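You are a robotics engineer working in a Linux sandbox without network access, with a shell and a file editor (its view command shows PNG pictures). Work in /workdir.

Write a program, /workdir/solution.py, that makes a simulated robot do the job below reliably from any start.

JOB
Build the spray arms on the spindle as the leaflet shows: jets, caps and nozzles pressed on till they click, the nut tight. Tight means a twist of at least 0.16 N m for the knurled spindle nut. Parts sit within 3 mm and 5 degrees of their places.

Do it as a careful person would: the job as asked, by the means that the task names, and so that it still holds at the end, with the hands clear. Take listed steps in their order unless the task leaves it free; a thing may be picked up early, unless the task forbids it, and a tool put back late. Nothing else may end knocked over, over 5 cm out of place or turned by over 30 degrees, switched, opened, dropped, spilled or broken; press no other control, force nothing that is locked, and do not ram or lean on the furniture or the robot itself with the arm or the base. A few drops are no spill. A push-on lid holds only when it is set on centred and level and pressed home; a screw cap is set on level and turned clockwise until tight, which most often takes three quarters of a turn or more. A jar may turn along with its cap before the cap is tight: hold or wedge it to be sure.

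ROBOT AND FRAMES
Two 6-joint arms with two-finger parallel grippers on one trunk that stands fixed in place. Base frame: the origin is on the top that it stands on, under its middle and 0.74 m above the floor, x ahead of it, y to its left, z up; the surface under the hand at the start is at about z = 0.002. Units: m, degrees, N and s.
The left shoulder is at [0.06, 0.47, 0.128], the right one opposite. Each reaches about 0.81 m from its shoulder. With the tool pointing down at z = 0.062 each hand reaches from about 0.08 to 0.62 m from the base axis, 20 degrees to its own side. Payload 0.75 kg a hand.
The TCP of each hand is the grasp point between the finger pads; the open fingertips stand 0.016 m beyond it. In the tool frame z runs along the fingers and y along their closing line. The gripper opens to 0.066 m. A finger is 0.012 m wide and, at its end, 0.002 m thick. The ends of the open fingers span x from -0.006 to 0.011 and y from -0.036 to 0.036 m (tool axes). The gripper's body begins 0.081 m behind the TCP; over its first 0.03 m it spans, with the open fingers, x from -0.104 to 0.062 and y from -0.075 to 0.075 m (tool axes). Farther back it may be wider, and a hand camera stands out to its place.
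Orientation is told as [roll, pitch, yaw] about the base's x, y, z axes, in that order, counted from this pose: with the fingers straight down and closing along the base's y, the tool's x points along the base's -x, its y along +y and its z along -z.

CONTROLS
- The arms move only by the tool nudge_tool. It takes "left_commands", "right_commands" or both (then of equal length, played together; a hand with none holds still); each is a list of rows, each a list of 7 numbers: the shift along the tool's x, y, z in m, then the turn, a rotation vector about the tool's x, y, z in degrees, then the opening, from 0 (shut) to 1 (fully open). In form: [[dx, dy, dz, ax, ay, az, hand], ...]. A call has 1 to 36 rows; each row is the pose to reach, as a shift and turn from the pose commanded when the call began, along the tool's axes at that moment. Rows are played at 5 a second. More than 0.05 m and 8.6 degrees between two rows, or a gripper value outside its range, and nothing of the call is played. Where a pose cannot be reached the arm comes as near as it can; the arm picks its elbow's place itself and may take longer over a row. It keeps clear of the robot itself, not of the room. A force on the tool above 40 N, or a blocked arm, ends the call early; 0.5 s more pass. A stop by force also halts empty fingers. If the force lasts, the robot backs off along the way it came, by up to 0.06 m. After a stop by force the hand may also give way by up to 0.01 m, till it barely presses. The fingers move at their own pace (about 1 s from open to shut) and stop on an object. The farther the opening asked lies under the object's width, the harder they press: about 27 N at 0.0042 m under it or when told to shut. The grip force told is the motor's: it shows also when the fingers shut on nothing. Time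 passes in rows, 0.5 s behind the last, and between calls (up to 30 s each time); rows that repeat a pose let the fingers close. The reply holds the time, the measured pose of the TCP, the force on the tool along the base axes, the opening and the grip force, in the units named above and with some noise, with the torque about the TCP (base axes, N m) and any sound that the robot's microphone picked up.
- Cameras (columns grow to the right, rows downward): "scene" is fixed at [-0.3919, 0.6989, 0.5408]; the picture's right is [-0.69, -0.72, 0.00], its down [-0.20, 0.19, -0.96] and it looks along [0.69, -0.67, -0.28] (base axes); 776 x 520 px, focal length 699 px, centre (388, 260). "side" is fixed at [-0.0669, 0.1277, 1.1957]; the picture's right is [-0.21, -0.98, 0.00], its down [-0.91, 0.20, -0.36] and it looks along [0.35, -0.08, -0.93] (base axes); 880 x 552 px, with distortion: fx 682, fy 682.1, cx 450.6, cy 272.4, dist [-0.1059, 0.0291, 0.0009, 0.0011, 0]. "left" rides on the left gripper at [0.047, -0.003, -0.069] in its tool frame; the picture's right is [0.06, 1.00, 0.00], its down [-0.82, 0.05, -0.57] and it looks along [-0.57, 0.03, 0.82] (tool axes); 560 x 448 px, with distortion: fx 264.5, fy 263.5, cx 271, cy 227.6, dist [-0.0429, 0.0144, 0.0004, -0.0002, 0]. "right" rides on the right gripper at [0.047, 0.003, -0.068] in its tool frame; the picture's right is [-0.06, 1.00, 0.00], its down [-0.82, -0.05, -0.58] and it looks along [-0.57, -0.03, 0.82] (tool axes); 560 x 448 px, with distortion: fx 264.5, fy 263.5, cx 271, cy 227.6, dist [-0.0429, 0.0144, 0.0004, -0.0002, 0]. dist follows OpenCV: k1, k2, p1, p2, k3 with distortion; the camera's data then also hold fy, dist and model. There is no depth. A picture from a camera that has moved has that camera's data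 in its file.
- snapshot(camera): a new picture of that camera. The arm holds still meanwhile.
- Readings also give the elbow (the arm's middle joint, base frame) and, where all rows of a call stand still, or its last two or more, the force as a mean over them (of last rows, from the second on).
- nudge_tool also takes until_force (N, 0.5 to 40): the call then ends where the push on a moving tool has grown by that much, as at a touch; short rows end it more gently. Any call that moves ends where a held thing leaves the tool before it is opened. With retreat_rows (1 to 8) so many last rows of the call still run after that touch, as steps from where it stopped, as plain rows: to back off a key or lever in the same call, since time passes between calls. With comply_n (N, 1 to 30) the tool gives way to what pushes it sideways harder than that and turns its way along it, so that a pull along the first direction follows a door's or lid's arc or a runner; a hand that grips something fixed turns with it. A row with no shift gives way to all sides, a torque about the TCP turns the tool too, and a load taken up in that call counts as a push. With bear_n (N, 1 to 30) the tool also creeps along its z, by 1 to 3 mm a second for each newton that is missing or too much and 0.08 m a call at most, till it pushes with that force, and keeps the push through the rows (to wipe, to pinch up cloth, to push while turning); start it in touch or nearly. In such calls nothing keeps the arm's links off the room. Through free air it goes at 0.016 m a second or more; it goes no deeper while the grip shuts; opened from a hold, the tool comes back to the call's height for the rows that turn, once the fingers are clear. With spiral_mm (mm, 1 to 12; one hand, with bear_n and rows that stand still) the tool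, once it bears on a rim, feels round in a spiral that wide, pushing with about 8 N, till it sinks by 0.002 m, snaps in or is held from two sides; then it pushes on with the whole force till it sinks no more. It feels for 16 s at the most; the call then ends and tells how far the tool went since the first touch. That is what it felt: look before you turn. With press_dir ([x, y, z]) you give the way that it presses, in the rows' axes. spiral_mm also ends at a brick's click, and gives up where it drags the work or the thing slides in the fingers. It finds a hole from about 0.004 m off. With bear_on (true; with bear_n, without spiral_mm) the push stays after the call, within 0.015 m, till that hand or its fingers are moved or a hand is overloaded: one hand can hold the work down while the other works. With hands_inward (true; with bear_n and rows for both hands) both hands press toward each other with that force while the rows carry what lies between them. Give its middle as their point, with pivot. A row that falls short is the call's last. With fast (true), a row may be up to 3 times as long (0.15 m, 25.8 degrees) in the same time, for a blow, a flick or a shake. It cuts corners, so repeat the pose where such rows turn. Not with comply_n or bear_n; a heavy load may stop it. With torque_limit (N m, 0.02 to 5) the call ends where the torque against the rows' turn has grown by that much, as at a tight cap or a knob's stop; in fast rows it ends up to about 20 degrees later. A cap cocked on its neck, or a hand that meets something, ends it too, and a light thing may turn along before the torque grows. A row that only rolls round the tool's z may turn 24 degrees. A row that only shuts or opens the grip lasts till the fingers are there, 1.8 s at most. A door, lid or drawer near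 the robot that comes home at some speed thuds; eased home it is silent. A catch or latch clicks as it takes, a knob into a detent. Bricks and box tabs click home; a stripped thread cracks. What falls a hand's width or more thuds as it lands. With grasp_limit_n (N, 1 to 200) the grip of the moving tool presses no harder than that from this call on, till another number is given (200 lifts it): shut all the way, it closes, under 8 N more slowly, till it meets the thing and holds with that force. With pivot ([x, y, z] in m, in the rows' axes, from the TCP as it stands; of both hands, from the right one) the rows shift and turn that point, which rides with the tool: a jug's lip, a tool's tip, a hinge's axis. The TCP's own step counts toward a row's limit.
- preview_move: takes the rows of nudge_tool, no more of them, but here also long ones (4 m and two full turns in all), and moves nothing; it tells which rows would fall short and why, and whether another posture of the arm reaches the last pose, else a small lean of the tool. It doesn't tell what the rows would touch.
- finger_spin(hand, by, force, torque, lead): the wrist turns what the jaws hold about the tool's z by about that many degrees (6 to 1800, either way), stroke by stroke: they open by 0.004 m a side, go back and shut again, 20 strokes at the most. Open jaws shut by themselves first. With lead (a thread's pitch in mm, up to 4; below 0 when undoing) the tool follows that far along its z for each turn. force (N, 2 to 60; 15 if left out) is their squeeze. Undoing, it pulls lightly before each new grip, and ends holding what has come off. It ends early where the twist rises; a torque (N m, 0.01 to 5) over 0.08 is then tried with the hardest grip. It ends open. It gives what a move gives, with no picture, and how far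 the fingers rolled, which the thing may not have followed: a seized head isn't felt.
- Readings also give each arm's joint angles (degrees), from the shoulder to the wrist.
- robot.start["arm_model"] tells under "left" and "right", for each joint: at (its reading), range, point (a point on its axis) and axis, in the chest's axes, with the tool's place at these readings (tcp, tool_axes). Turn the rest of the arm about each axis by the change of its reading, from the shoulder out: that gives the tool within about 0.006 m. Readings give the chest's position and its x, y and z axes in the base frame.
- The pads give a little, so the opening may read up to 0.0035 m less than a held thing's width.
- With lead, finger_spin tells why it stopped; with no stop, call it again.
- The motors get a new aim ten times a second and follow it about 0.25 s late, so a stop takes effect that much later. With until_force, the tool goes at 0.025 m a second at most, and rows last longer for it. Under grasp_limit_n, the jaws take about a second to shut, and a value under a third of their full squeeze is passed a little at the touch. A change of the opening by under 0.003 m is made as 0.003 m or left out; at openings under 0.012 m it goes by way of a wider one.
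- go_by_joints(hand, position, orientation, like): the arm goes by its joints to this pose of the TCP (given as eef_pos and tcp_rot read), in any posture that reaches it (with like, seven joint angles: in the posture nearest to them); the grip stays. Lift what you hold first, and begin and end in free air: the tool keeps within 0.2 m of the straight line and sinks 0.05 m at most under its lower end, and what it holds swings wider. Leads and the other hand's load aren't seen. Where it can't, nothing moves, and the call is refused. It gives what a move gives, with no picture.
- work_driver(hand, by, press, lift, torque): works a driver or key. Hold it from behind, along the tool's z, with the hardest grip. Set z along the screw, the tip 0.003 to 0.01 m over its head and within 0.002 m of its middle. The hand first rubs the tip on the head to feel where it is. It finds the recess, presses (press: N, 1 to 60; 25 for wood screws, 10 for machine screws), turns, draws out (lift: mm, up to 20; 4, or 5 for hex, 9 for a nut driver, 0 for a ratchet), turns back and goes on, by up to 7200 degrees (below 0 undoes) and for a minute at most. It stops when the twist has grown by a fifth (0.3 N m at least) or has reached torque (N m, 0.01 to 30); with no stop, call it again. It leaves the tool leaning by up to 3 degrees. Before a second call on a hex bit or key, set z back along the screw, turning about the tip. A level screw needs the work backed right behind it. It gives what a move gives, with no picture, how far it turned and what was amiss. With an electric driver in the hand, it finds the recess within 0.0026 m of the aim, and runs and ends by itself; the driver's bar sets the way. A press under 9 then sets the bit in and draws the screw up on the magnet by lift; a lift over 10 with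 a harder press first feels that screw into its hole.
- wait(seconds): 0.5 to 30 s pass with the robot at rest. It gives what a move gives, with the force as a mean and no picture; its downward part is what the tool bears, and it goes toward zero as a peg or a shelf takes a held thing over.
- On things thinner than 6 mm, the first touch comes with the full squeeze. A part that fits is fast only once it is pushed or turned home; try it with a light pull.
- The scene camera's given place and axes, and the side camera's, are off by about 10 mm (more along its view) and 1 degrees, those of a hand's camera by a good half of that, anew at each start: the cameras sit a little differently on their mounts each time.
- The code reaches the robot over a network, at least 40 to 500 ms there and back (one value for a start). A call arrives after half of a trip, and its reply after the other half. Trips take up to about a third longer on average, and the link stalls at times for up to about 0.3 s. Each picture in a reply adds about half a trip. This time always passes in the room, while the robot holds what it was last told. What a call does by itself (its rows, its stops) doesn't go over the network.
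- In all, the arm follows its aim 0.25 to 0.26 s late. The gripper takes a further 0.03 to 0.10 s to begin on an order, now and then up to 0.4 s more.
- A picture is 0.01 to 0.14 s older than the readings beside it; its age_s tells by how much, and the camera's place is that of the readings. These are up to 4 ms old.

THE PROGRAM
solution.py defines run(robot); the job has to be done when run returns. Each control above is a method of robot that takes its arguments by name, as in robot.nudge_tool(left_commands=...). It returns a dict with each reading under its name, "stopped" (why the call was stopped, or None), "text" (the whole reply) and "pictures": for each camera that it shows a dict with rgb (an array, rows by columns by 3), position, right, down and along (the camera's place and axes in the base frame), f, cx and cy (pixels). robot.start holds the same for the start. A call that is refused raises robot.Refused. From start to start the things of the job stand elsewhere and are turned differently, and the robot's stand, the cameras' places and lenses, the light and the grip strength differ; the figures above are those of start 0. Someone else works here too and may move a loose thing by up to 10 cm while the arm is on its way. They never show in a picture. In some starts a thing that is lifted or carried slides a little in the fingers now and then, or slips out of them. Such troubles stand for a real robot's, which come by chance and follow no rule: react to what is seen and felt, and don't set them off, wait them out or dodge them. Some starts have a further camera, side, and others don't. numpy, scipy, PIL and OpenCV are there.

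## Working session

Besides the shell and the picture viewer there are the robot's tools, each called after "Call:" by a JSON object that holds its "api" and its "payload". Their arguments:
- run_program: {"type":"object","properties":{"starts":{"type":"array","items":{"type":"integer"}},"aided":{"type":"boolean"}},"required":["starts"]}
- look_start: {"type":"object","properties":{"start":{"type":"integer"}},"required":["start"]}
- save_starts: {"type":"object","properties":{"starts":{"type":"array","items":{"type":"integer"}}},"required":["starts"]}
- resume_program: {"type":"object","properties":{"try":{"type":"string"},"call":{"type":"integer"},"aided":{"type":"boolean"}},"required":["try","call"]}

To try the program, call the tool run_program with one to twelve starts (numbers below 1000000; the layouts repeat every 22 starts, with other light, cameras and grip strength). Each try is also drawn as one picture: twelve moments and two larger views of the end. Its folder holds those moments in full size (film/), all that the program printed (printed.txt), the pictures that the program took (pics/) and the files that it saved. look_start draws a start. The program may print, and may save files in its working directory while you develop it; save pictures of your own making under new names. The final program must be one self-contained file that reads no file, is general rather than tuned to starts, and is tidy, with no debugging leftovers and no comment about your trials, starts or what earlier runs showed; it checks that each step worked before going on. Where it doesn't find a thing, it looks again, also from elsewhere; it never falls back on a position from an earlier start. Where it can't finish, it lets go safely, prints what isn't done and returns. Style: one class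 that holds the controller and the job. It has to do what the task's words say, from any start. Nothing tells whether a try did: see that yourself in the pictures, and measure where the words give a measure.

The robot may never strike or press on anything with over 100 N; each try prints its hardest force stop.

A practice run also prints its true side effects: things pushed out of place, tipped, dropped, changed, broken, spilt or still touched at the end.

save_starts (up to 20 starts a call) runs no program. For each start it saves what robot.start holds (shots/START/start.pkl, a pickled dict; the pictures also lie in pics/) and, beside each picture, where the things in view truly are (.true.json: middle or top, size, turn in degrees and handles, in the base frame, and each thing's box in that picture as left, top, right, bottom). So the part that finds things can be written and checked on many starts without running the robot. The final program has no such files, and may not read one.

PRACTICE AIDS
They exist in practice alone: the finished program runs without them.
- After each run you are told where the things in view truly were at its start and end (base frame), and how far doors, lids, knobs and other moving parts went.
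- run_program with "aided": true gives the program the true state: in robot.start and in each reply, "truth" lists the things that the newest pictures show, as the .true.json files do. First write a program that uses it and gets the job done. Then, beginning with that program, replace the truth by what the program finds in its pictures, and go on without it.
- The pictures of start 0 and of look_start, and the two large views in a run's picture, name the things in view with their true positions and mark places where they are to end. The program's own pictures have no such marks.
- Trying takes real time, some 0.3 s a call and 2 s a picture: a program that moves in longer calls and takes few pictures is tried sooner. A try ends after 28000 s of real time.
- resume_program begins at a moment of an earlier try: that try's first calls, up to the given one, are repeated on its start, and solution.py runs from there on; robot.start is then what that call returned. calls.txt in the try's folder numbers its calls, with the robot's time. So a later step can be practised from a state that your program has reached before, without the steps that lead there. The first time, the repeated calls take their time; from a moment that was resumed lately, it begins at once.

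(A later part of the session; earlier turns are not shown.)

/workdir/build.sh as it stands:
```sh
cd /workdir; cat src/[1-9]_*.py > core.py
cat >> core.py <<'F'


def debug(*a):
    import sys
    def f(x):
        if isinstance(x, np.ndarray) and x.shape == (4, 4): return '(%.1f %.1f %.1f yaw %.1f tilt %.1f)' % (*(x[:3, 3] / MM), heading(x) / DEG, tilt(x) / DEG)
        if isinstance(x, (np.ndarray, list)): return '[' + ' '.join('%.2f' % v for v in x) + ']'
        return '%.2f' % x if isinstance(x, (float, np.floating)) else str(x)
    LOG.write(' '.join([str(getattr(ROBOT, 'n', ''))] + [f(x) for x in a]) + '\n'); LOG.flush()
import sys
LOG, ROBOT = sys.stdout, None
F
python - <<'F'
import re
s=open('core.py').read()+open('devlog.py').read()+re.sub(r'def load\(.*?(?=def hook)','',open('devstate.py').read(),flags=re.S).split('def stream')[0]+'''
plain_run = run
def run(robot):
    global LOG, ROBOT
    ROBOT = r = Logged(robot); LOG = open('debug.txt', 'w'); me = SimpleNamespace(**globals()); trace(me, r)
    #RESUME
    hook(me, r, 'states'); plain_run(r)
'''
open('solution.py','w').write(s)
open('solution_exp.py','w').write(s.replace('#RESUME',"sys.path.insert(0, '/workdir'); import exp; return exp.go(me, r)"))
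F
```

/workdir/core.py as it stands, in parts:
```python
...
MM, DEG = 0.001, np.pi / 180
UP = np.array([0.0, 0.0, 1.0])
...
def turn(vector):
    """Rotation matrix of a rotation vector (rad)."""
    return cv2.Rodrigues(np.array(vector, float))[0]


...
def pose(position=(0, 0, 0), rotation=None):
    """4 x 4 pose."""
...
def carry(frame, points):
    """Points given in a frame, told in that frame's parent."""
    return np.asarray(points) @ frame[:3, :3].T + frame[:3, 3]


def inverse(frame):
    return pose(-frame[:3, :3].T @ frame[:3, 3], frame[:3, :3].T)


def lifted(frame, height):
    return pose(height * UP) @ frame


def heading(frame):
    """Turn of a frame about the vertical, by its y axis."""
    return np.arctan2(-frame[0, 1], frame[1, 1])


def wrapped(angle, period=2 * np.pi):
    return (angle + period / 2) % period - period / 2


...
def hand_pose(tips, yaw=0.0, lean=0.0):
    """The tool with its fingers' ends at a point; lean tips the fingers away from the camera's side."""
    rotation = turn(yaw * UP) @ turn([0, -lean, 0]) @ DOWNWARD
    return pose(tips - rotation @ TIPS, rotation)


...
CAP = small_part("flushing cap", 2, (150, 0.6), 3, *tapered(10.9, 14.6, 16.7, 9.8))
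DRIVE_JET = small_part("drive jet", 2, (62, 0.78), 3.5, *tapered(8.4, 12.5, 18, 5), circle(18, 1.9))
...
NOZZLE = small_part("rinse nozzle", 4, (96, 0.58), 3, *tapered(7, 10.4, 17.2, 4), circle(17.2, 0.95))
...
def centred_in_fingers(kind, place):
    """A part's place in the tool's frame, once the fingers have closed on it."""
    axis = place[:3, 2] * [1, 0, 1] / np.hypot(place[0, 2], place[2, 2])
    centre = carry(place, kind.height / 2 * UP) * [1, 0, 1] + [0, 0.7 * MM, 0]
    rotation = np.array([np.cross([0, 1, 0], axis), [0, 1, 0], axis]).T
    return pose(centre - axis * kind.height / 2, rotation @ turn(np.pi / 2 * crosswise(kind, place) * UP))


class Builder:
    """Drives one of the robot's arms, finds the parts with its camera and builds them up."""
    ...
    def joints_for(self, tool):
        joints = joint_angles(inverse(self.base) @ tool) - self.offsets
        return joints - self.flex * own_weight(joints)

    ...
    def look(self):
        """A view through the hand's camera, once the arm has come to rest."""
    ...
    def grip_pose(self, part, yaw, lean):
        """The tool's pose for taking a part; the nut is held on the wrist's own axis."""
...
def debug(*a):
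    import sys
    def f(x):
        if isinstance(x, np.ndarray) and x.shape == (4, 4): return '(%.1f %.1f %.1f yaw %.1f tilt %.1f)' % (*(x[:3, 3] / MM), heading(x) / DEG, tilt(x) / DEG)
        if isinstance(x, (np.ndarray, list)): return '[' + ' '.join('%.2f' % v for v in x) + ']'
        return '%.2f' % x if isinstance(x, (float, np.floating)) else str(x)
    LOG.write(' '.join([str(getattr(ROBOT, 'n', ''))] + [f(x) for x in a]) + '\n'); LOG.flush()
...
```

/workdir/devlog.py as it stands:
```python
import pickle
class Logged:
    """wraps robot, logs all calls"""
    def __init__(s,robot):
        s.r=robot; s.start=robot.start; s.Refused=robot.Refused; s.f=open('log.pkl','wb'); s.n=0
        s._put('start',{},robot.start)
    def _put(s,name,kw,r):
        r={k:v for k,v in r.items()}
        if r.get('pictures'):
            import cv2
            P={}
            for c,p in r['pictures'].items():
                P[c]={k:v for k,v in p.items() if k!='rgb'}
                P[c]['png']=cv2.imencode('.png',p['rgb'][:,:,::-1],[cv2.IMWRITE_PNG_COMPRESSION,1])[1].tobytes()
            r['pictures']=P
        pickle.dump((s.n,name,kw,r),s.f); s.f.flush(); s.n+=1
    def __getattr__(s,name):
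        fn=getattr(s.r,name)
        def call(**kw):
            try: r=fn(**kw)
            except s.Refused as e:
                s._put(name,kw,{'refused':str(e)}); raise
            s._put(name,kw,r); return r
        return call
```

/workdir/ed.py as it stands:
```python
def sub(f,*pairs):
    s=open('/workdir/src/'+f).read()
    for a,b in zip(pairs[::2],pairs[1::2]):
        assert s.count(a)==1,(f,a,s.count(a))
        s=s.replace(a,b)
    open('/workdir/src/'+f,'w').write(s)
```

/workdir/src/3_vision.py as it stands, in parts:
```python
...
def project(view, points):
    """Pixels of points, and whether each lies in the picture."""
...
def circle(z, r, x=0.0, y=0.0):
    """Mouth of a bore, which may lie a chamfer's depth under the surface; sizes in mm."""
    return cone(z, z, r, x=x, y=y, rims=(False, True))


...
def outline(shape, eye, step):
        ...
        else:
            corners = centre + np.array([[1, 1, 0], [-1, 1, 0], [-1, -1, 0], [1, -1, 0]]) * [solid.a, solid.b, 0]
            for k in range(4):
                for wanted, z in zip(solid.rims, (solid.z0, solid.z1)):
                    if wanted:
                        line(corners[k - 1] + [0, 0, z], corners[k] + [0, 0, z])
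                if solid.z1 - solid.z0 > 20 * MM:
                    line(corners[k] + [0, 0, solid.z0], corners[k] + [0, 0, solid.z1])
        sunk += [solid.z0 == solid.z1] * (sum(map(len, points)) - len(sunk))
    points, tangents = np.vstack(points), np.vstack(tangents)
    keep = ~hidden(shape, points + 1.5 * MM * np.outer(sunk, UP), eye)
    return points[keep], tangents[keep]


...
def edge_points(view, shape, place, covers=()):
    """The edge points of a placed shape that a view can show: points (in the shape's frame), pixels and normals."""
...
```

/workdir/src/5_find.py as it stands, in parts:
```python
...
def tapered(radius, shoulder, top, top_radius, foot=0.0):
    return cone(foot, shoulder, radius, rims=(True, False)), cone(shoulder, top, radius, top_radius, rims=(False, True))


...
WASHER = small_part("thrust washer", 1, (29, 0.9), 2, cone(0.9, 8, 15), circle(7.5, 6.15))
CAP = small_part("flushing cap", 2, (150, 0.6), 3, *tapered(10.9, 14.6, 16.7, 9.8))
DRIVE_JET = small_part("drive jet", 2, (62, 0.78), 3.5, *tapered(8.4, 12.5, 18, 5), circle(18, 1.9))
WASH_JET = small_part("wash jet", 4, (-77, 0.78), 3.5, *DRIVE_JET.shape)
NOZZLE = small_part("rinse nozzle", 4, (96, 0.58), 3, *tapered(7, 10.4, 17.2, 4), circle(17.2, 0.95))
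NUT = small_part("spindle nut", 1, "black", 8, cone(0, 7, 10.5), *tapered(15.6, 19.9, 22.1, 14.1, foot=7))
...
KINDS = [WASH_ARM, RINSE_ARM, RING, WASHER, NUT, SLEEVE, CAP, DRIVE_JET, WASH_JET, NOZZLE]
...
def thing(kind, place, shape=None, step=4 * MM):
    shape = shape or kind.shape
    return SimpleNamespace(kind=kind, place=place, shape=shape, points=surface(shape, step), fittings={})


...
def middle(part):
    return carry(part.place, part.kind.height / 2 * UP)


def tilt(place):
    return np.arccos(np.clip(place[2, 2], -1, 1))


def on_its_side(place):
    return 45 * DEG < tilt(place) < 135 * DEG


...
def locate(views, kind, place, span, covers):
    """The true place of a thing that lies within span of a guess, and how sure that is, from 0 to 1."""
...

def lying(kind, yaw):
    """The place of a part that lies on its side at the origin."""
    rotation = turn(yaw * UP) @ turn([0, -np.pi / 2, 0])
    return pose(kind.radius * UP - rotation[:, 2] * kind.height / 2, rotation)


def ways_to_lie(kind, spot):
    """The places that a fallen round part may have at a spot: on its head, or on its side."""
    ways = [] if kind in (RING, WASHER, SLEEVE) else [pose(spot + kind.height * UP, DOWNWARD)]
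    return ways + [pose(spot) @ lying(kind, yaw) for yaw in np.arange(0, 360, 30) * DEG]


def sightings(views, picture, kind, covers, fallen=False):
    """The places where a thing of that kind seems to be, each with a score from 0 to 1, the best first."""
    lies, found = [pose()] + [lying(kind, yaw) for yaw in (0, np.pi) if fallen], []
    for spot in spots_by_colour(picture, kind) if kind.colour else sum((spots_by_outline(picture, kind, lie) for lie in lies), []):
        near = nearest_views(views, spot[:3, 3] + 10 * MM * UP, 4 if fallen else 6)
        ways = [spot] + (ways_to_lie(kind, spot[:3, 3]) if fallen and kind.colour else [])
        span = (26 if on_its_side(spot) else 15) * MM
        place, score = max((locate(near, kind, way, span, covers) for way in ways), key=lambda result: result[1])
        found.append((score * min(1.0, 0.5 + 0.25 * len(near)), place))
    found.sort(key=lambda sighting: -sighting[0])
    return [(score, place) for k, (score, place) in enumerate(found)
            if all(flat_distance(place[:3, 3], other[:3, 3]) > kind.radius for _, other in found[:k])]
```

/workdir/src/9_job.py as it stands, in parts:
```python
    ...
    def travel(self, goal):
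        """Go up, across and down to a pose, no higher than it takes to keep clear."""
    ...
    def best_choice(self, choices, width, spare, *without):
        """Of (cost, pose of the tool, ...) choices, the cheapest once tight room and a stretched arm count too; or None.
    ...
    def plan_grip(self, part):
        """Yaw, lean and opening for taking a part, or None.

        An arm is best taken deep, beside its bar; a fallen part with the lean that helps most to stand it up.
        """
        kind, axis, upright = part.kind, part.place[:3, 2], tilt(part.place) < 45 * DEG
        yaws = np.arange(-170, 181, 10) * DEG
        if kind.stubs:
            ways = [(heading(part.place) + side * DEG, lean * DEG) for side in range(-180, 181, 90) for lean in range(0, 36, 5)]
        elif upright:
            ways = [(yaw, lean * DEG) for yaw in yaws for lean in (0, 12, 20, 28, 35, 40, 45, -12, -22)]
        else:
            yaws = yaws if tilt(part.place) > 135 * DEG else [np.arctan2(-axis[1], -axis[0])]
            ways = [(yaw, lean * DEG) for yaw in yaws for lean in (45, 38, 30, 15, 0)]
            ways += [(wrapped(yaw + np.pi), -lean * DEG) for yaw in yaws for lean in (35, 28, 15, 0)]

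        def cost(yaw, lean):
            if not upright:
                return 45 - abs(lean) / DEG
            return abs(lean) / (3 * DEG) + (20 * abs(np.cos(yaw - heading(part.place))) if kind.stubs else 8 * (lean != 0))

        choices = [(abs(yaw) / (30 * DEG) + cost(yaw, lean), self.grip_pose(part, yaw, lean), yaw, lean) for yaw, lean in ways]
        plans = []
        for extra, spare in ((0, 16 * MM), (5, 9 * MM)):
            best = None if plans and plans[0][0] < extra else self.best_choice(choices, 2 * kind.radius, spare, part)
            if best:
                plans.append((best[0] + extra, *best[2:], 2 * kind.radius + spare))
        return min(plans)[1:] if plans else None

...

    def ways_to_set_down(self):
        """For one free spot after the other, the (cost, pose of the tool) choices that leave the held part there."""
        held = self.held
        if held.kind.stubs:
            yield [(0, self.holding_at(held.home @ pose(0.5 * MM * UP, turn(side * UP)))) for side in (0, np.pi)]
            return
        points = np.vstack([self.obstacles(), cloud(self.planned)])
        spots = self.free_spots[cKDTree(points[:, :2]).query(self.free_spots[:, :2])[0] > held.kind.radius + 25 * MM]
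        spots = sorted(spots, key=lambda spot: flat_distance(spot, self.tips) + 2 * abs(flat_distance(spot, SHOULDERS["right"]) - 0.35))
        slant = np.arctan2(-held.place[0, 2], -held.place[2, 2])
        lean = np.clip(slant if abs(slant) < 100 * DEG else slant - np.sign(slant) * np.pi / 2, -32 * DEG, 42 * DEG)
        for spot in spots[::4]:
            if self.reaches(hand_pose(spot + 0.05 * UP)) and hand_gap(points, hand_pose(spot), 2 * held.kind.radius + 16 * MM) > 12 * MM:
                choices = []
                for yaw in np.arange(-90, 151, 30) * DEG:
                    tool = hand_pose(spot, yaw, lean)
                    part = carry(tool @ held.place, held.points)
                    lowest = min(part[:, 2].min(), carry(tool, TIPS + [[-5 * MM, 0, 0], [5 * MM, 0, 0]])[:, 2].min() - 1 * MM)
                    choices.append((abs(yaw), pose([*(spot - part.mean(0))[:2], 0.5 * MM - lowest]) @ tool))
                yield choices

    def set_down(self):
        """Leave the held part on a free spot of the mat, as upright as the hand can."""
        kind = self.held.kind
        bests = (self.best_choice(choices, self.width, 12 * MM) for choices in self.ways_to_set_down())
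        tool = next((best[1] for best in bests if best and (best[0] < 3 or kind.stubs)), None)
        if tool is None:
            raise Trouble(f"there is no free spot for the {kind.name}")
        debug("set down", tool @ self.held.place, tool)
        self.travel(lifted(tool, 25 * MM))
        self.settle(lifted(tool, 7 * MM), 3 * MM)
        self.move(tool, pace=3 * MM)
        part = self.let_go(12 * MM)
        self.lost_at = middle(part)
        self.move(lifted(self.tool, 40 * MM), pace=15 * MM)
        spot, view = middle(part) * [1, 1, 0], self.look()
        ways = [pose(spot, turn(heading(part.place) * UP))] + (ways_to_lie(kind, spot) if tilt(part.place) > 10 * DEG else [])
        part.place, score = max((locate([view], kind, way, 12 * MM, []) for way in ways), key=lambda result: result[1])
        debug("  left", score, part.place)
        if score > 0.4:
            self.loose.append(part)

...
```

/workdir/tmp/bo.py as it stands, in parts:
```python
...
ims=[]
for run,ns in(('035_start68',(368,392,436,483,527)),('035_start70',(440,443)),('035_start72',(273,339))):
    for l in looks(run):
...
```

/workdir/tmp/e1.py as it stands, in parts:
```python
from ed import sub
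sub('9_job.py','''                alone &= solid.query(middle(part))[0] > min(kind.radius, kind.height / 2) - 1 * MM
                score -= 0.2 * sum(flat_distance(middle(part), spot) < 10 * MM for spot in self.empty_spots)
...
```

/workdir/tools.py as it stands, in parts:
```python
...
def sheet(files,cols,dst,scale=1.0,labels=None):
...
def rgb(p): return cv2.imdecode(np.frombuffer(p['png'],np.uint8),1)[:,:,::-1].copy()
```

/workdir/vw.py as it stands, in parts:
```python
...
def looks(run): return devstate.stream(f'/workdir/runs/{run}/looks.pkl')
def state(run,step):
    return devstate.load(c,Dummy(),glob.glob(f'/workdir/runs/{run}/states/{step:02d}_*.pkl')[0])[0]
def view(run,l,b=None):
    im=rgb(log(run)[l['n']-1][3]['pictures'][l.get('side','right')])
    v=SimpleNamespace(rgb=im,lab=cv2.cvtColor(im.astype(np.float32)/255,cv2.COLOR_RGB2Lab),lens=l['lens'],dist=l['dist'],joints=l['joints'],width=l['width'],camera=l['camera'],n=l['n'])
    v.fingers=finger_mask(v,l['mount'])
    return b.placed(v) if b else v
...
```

View /workdir/tmp/o.png

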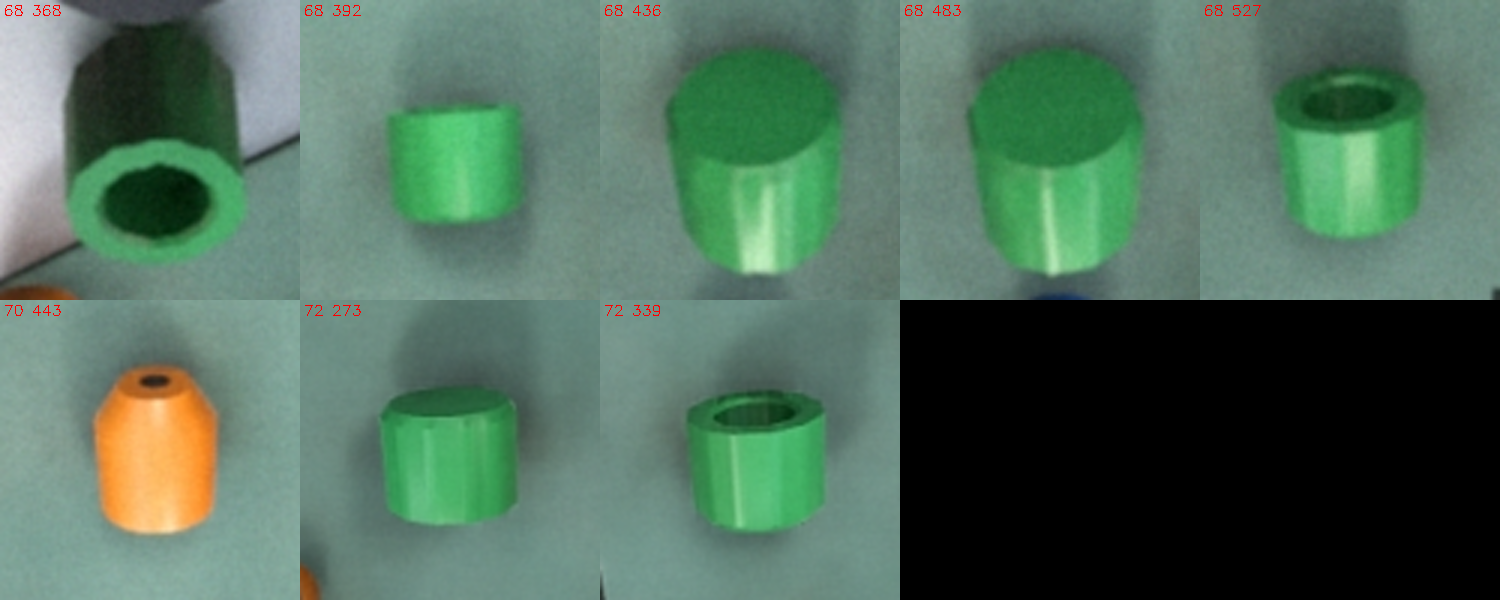

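```bash
cd /workdir && python - <<'F'
from ed import sub
sub('3_vision.py',"sunk += [solid.z0 == solid.z1] *","sunk += [solid.z0 == solid.z1 > 0] *",
'''    """Mouth of a bore, which may lie a chamfer's depth under the surface; sizes in mm."""''',
'''    """Mouth of a bore, in the foot or up to a chamfer's depth under the top; sizes in mm."""''')
sub('5_find.py',
"*tapered(10.9, 14.6, 16.7, 9.8))","*tapered(10.9, 14.6, 16.7, 9.8), circle(0, 6.6))",
"*tapered(8.4, 12.5, 18, 5), circle(18, 1.9))","*tapered(8.4, 12.5, 18, 5), circle(18, 1.9), circle(0, 4.9))",
"*tapered(7, 10.4, 17.2, 4), circle(17.2, 0.95))","*tapered(7, 10.4, 17.2, 4), circle(17.2, 0.95), circle(0, 4.1))",
'''def lying(kind, yaw):''','''def likeliest(views, kind, guesses, span, covers):
    """Locate a thing from several guesses, and keep the result that explains the most."""
    def worth(result):
        return result[1] ** 2 * sum(len(edge_points(view, kind.shape, result[0], covers)[0]) for view in views)

    return max((locate(views, kind, guess, span, covers) for guess in guesses), key=worth)


def lying(kind, yaw):''',
'''        span = (26 if on_its_side(spot) else 15) * MM
        place, score = max((locate(near, kind, way, span, covers) for way in ways), key=lambda result: result[1])
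''','''        place, score = likeliest(near, kind, ways, (26 if on_its_side(spot) else 15) * MM, covers)
''')
sub('9_job.py',"max((locate([view], kind, way, 12 * MM, []) for way in ways), key=lambda result: result[1])","likeliest([view], kind, ways, 12 * MM, [])")
F
sh build.sh; cat > tmp/bo2.py <<'F'
from vw import *
import re
ims=[]
for run in ('035_start68','035_start72','035_start70','035_start66','035_start73','035_start69','035_start74','035_start67'):
    D={int(l.split()[0]):l for l in open(f'runs/{run}/debug.txt') if '  left ' in l}
    k=0
    for l in looks(run):
        if l['fn']=='set_down' and tilt(l['part'][1])>10*DEG and k<9:
            k+=1
            v=view(run,l); kind=next(k for k in KINDS if k.name==l['part'][0]); part=thing(kind,l['part'][1]); spot=middle(part)*[1,1,0]
            ways=[pose(spot)]+ways_to_lie(kind,spot)
            place,score=likeliest([v],kind,ways,12*MM,[])
            debug(run,l['n'],kind.name,score,place,'| old',D[l['n']].strip())
            p=project(v,carry(place,8*MM*UP)[None])[0][0].astype(int)
            im=cv2.copyMakeBorder(v.rgb[:,:,::-1],60,60,60,60,0)[p[1]+25:p[1]+95,p[0]+25:p[0]+95]
            im=cv2.resize(im,None,fx=3,fy=3,interpolation=cv2.INTER_CUBIC)
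            for q in edge_points(v,kind.shape,place)[1]: cv2.circle(im,tuple(np.int32((q-p+35.5)*3)),1,(255,0,255),-1)
            cv2.putText(im,f"{run[-2:]} {l['n']} {score:.2f}",(3,15),0,.5,(0,0,255)); ims.append(im)
sheet(ims,7,'tmp/o.png'); print(len(ims))
F
python tmp/bo2.py
```

```text
 035_start68 389 flushing cap 1.00 (276.9 -70.1 10.6 yaw 91.2 tilt 91.3) | old 389   left 1.00 (276.9 -70.2 10.5 yaw 91.2 tilt 91.3)
 035_start68 411 flushing cap 0.84 (267.5 -88.1 -0.1 yaw 0.0 tilt 0.6) | old 411   left 0.85 (266.7 -88.1 15.9 yaw -0.0 tilt 179.4)
 035_start68 433 flushing cap 0.81 (279.5 -88.2 10.1 yaw -89.3 tilt 88.7) | old 433   left 0.81 (279.5 -88.2 10.1 yaw -89.3 tilt 88.7)
 035_start68 455 flushing cap 0.50 (279.6 -81.1 15.6 yaw -0.0 tilt 177.8) | old 455   left 0.77 (279.6 -81.1 15.6 yaw -0.0 tilt 178.0)
 035_start68 477 flushing cap 0.90 (277.9 -75.2 10.9 yaw 87.2 tilt 90.4) | old 477   left 0.91 (277.0 -91.9 10.1 yaw -93.0 tilt 89.9)
 035_start68 502 flushing cap 0.50 (277.1 -80.0 0.2 yaw 0.0 tilt 0.7) | old 502   left 0.77 (277.1 -80.2 15.7 yaw -0.0 tilt 178.1)
 035_start68 524 flushing cap 0.87 (283.6 -73.3 10.9 yaw 90.0 tilt 89.9) | old 524   left 0.86 (283.6 -73.5 10.5 yaw 90.0 tilt 89.0)
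 035_start68 546 flushing cap 0.97 (278.0 -71.5 16.6 yaw -0.0 tilt 179.6) | old 546   left 1.00 (278.0 -71.4 16.7 yaw -0.0 tilt 179.8)
 035_start68 568 flushing cap 0.98 (279.5 -70.8 10.7 yaw 89.4 tilt 91.2) | old 568   left 0.98 (279.5 -70.8 10.6 yaw 89.4 tilt 91.2)
 035_start72 270 flushing cap 0.99 (284.9 -64.2 11.2 yaw 119.9 tilt 94.3) | old 270   left 0.99 (284.9 -64.2 11.2 yaw 120.0 tilt 94.3)
 035_start72 292 flushing cap 0.03 (311.2 -86.1 10.9 yaw -2.6 tilt 90.7) | old 292   left 0.03 (311.2 -86.1 10.9 yaw -2.6 tilt 90.7)
 035_start72 336 flushing cap 0.90 (284.0 -62.5 10.7 yaw 120.2 tilt 90.7) | old 336   left 0.90 (284.0 -62.5 10.7 yaw 120.2 tilt 90.7)
 035_start72 358 flushing cap 0.15 (291.6 -69.6 10.8 yaw 95.4 tilt 85.5) | old 358   left 0.16 (291.8 -69.4 10.9 yaw 95.0 tilt 86.3)
 035_start72 401 flushing cap 0.90 (281.9 -63.0 10.5 yaw 119.6 tilt 90.4) | old 401   left 0.90 (281.9 -63.0 10.5 yaw 119.6 tilt 90.4)
 035_start72 426 flushing cap 0.14 (295.6 -61.3 11.3 yaw 93.2 tilt 89.7) | old 426   left 0.13 (295.4 -61.4 11.3 yaw 93.5 tilt 89.3)
 035_start72 469 flushing cap 0.89 (286.5 -62.1 10.8 yaw 119.5 tilt 90.8) | old 469   left 0.89 (286.5 -62.1 10.8 yaw 119.5 tilt 90.8)
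 035_start72 493 flushing cap 0.13 (300.1 -72.3 11.1 yaw 92.1 tilt 88.9) | old 493   left 0.13 (300.1 -72.3 11.1 yaw 92.1 tilt 89.0)
 035_start72 536 flushing cap 0.92 (279.4 -67.8 10.6 yaw 120.3 tilt 90.7) | old 536   left 0.92 (279.4 -67.8 10.6 yaw 120.3 tilt 90.7)
 035_start70 462 drive jet 0.00 (410.6 -469.5 -0.0 yaw 0.0 tilt 0.2) | old 462   left 0.00 (410.6 -469.5 -0.0 yaw 0.3 tilt 0.1)
 035_start73 415 drive jet 1.00 (247.1 -129.8 0.2 yaw -0.0 tilt 0.3) | old 415   left 1.00 (247.1 -129.8 0.2 yaw 119.8 tilt 0.4)
20
```

View /workdir/tmp/o.png

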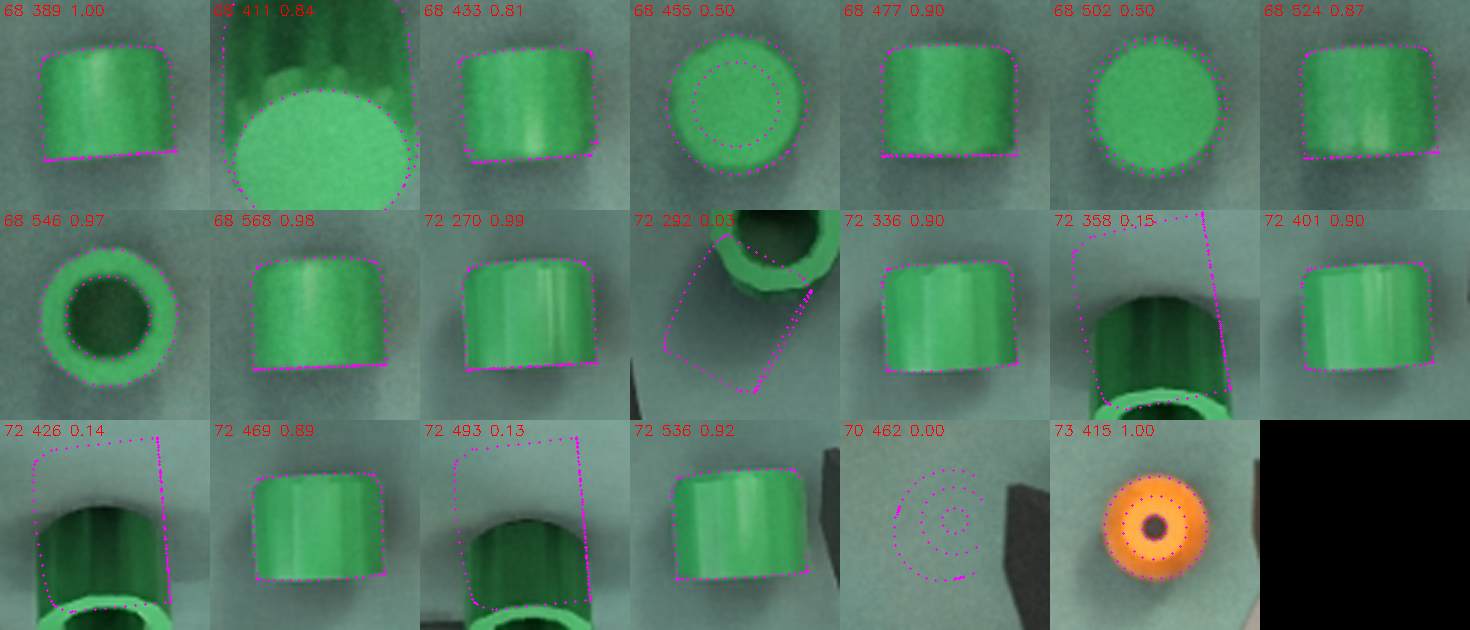

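```bash
cd /workdir && python - <<'F'
from ed import sub
sub('9_job.py',
'''            yaws = yaws if tilt(part.place) > 135 * DEG else [np.arctan2(-axis[1], -axis[0])]
''','''            yaws = wrapped(np.arctan2(-axis[1], -axis[0]) + np.array([0, -20, 20]) * DEG) if on_its_side(part.place) else yaws
''',
"return 45 - abs(lean) / DEG\n","return 45 - abs(lean) / DEG + 40 * abs(axis @ [-np.sin(yaw), np.cos(yaw), 0])\n",
"lean = np.clip(slant if abs(slant) < 100 * DEG else","lean = np.clip(slant if -63 * DEG < slant < 72 * DEG else",
'''        """For one free spot after the other, the (cost, pose of the tool) choices that leave the held part there."""
''','''        """For one free spot after the other, the (cost, pose of the tool) choices that leave the held part there.

        A part that the hand cannot lean far enough to stand up is laid on its side.
        """
''',
'''        kind = self.held.kind
        bests = (self.best_choice(choices, self.width, 12 * MM) for choices in self.ways_to_set_down())
        tool = next((best[1] for best in bests if best and (best[0] < 3 or kind.stubs)), None)
        if tool is None:
''','''        kind, tool = self.held.kind, None
        for choices in self.ways_to_set_down():
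            best = self.best_choice(choices, self.width, 12 * MM)
            if best and (best[0] < 3 or kind.stubs):
                tool = best[1]
                if self.can_stand_up(thing(kind, tool @ self.held.place)):
                    break
        if tool is None:
''',
'''    def set_down(self):
''','''    def can_stand_up(self, part):
        """Whether a part stands, or lies where the hand can take it with the lean that stands it up."""
        return tilt(part.place) < 45 * DEG or any(abs(plan[1]) > 25 * DEG for plan in [self.plan_grip(part)] if plan)

    def set_down(self):
''',
'''        spot, view = middle(part) * [1, 1, 0], self.look()
        ways = [pose(spot, turn(heading(part.place) * UP))] + (ways_to_lie(kind, spot) if tilt(part.place) > 10 * DEG else [])
        part.place, score = likeliest([view], kind, ways, 12 * MM, [])
''','''        spot = middle(part) * [1, 1, 0]
        ways = [pose(spot, turn(heading(part.place) * UP))]
        if tilt(part.place) > 10 * DEG and not kind.stubs:
            self.travel(hand_pose(self.tips, heading(self.tool)))
            ways += ways_to_lie(kind, spot)
        part.place, score = likeliest([self.look()], kind, ways, 12 * MM, [])
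''')
F
sh build.sh; for r in 67 69 74 72; do grep -B3 -m1 "stand is not\|out of reach" runs/035_start$r/debug.txt | cut -c1-150; ls runs/035_start$r/states | tail -5 | tr '\n' ' '; echo; done
```

```text
940 TROUBLE the rinse nozzle has slipped out of the fingers
964   sighting rinse nozzle 0.75 (404.9 -274.8 7.1 yaw 83.2 tilt 88.0) True 1
964 found rinse nozzle 0.75 (404.9 -274.8 7.1 yaw 83.2 tilt 88.0)
1164 TROUBLE the stand is not to be seen
17_866.pkl 18_918.pkl 19_965.pkl 20_1163.pkl 21_1422.pkl 
348   sighting drive jet 0.90 (172.6 -191.7 -0.9 yaw -0.0 tilt 0.8) False 0
348   sighting drive jet 0.79 (352.5 -18.5 8.6 yaw 60.2 tilt 94.8) True 1
348 found drive jet 0.79 (352.5 -18.5 8.6 yaw 60.2 tilt 94.8)
548 TROUBLE the stand is not to be seen
08_547.pkl 09_652.pkl 10_850.pkl 11_1145.pkl 12_1400.pkl 
256   sighting flushing cap 0.96 (89.8 -12.7 9.9 yaw -85.0 tilt 88.9) True 1
256 found flushing cap 0.96 (89.8 -12.7 9.9 yaw -85.0 tilt 88.9)
256   sighting flushing cap 0.88 (298.7 78.3 -0.6 yaw -0.0 tilt 1.6) False 0
456 TROUBLE the stand is not to be seen
06_455.pkl 07_482.pkl 08_680.pkl 09_1255.pkl 10_1510.pkl 
1570   sighting wash jet 0.86 (413.0 -99.2 0.3 yaw 0.0 tilt 0.4) False 0
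1570   sighting wash jet 0.68 (197.2 -220.8 -0.1 yaw -0.0 tilt 0.2) False 0
1570   sighting wash jet 0.68 (236.4 -196.9 8.5 yaw -72.5 tilt 90.7) False 1
1770 TROUBLE the stand is not to be seen
12_1994.pkl 13_2845.pkl 14_3139.pkl 15_3429.pkl 16_3684.pkl 
```

```bash
cd /workdir && cat > tmp/pl2.py <<'F'
from vw import *
import time
Builder.clear_of_robot=lambda s,w: True
for run,step,kind,p,yaw in(('035_start67',18,NOZZLE,(404.9,-274.8),83.2),('035_start69',6,DRIVE_JET,(352.5,-18.5),60.2),('035_start74',4,CAP,(89.8,-12.7),-85)):
    b=state(run,step); b.empty_spots=[]
    l=lying(kind,yaw*DEG); l[:2,3]=np.array(p)*MM
    for it in b.loose+b.stack: pass
    part=thing(kind,l); b.loose.append(part)
    t=time.time(); plan=b.plan_grip(part)
    print(run,len(b.stack),plan and np.round(np.array(plan)/[DEG,DEG,MM]),'%.1fs'%(time.time()-t))
    if plan:
        tool=b.grip_pose(part,*plan[:2]); b.loose.pop(); part.place=centred_in_fingers(kind,inverse(tool)@part.place); b.held=part; b.joints=b.joints_for(lifted(tool,.04)); b.width=2*kind.radius
        class Done(Exception): pass
        def tr(g): raise Done
        b.travel=tr
        try: b.set_down()
        except Done: print('  %.1fs'%(time.time()-t))
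F
python tmp/pl2.py
```

```text
035_start67 5 None 2.0s
035_start69 2 [-100.    0.   33.] 0.9s
 set down (272.5 18.0 8.9 yaw -0.0 tilt 90.0) (285.5 17.3 21.9 yaw -0.0 tilt 180.0)
  5.4s
035_start74 2 None 0.6s
```

```bash
cd /workdir && sh build.sh && cp solution.py old/solution_036.py && mkdir -p old/src036 && cp src/*.py old/src036/ && python -c "import solution"; df -h /workdir | tail -1
```

```text
/dev/vda        252G   12G   70G  14% /
```

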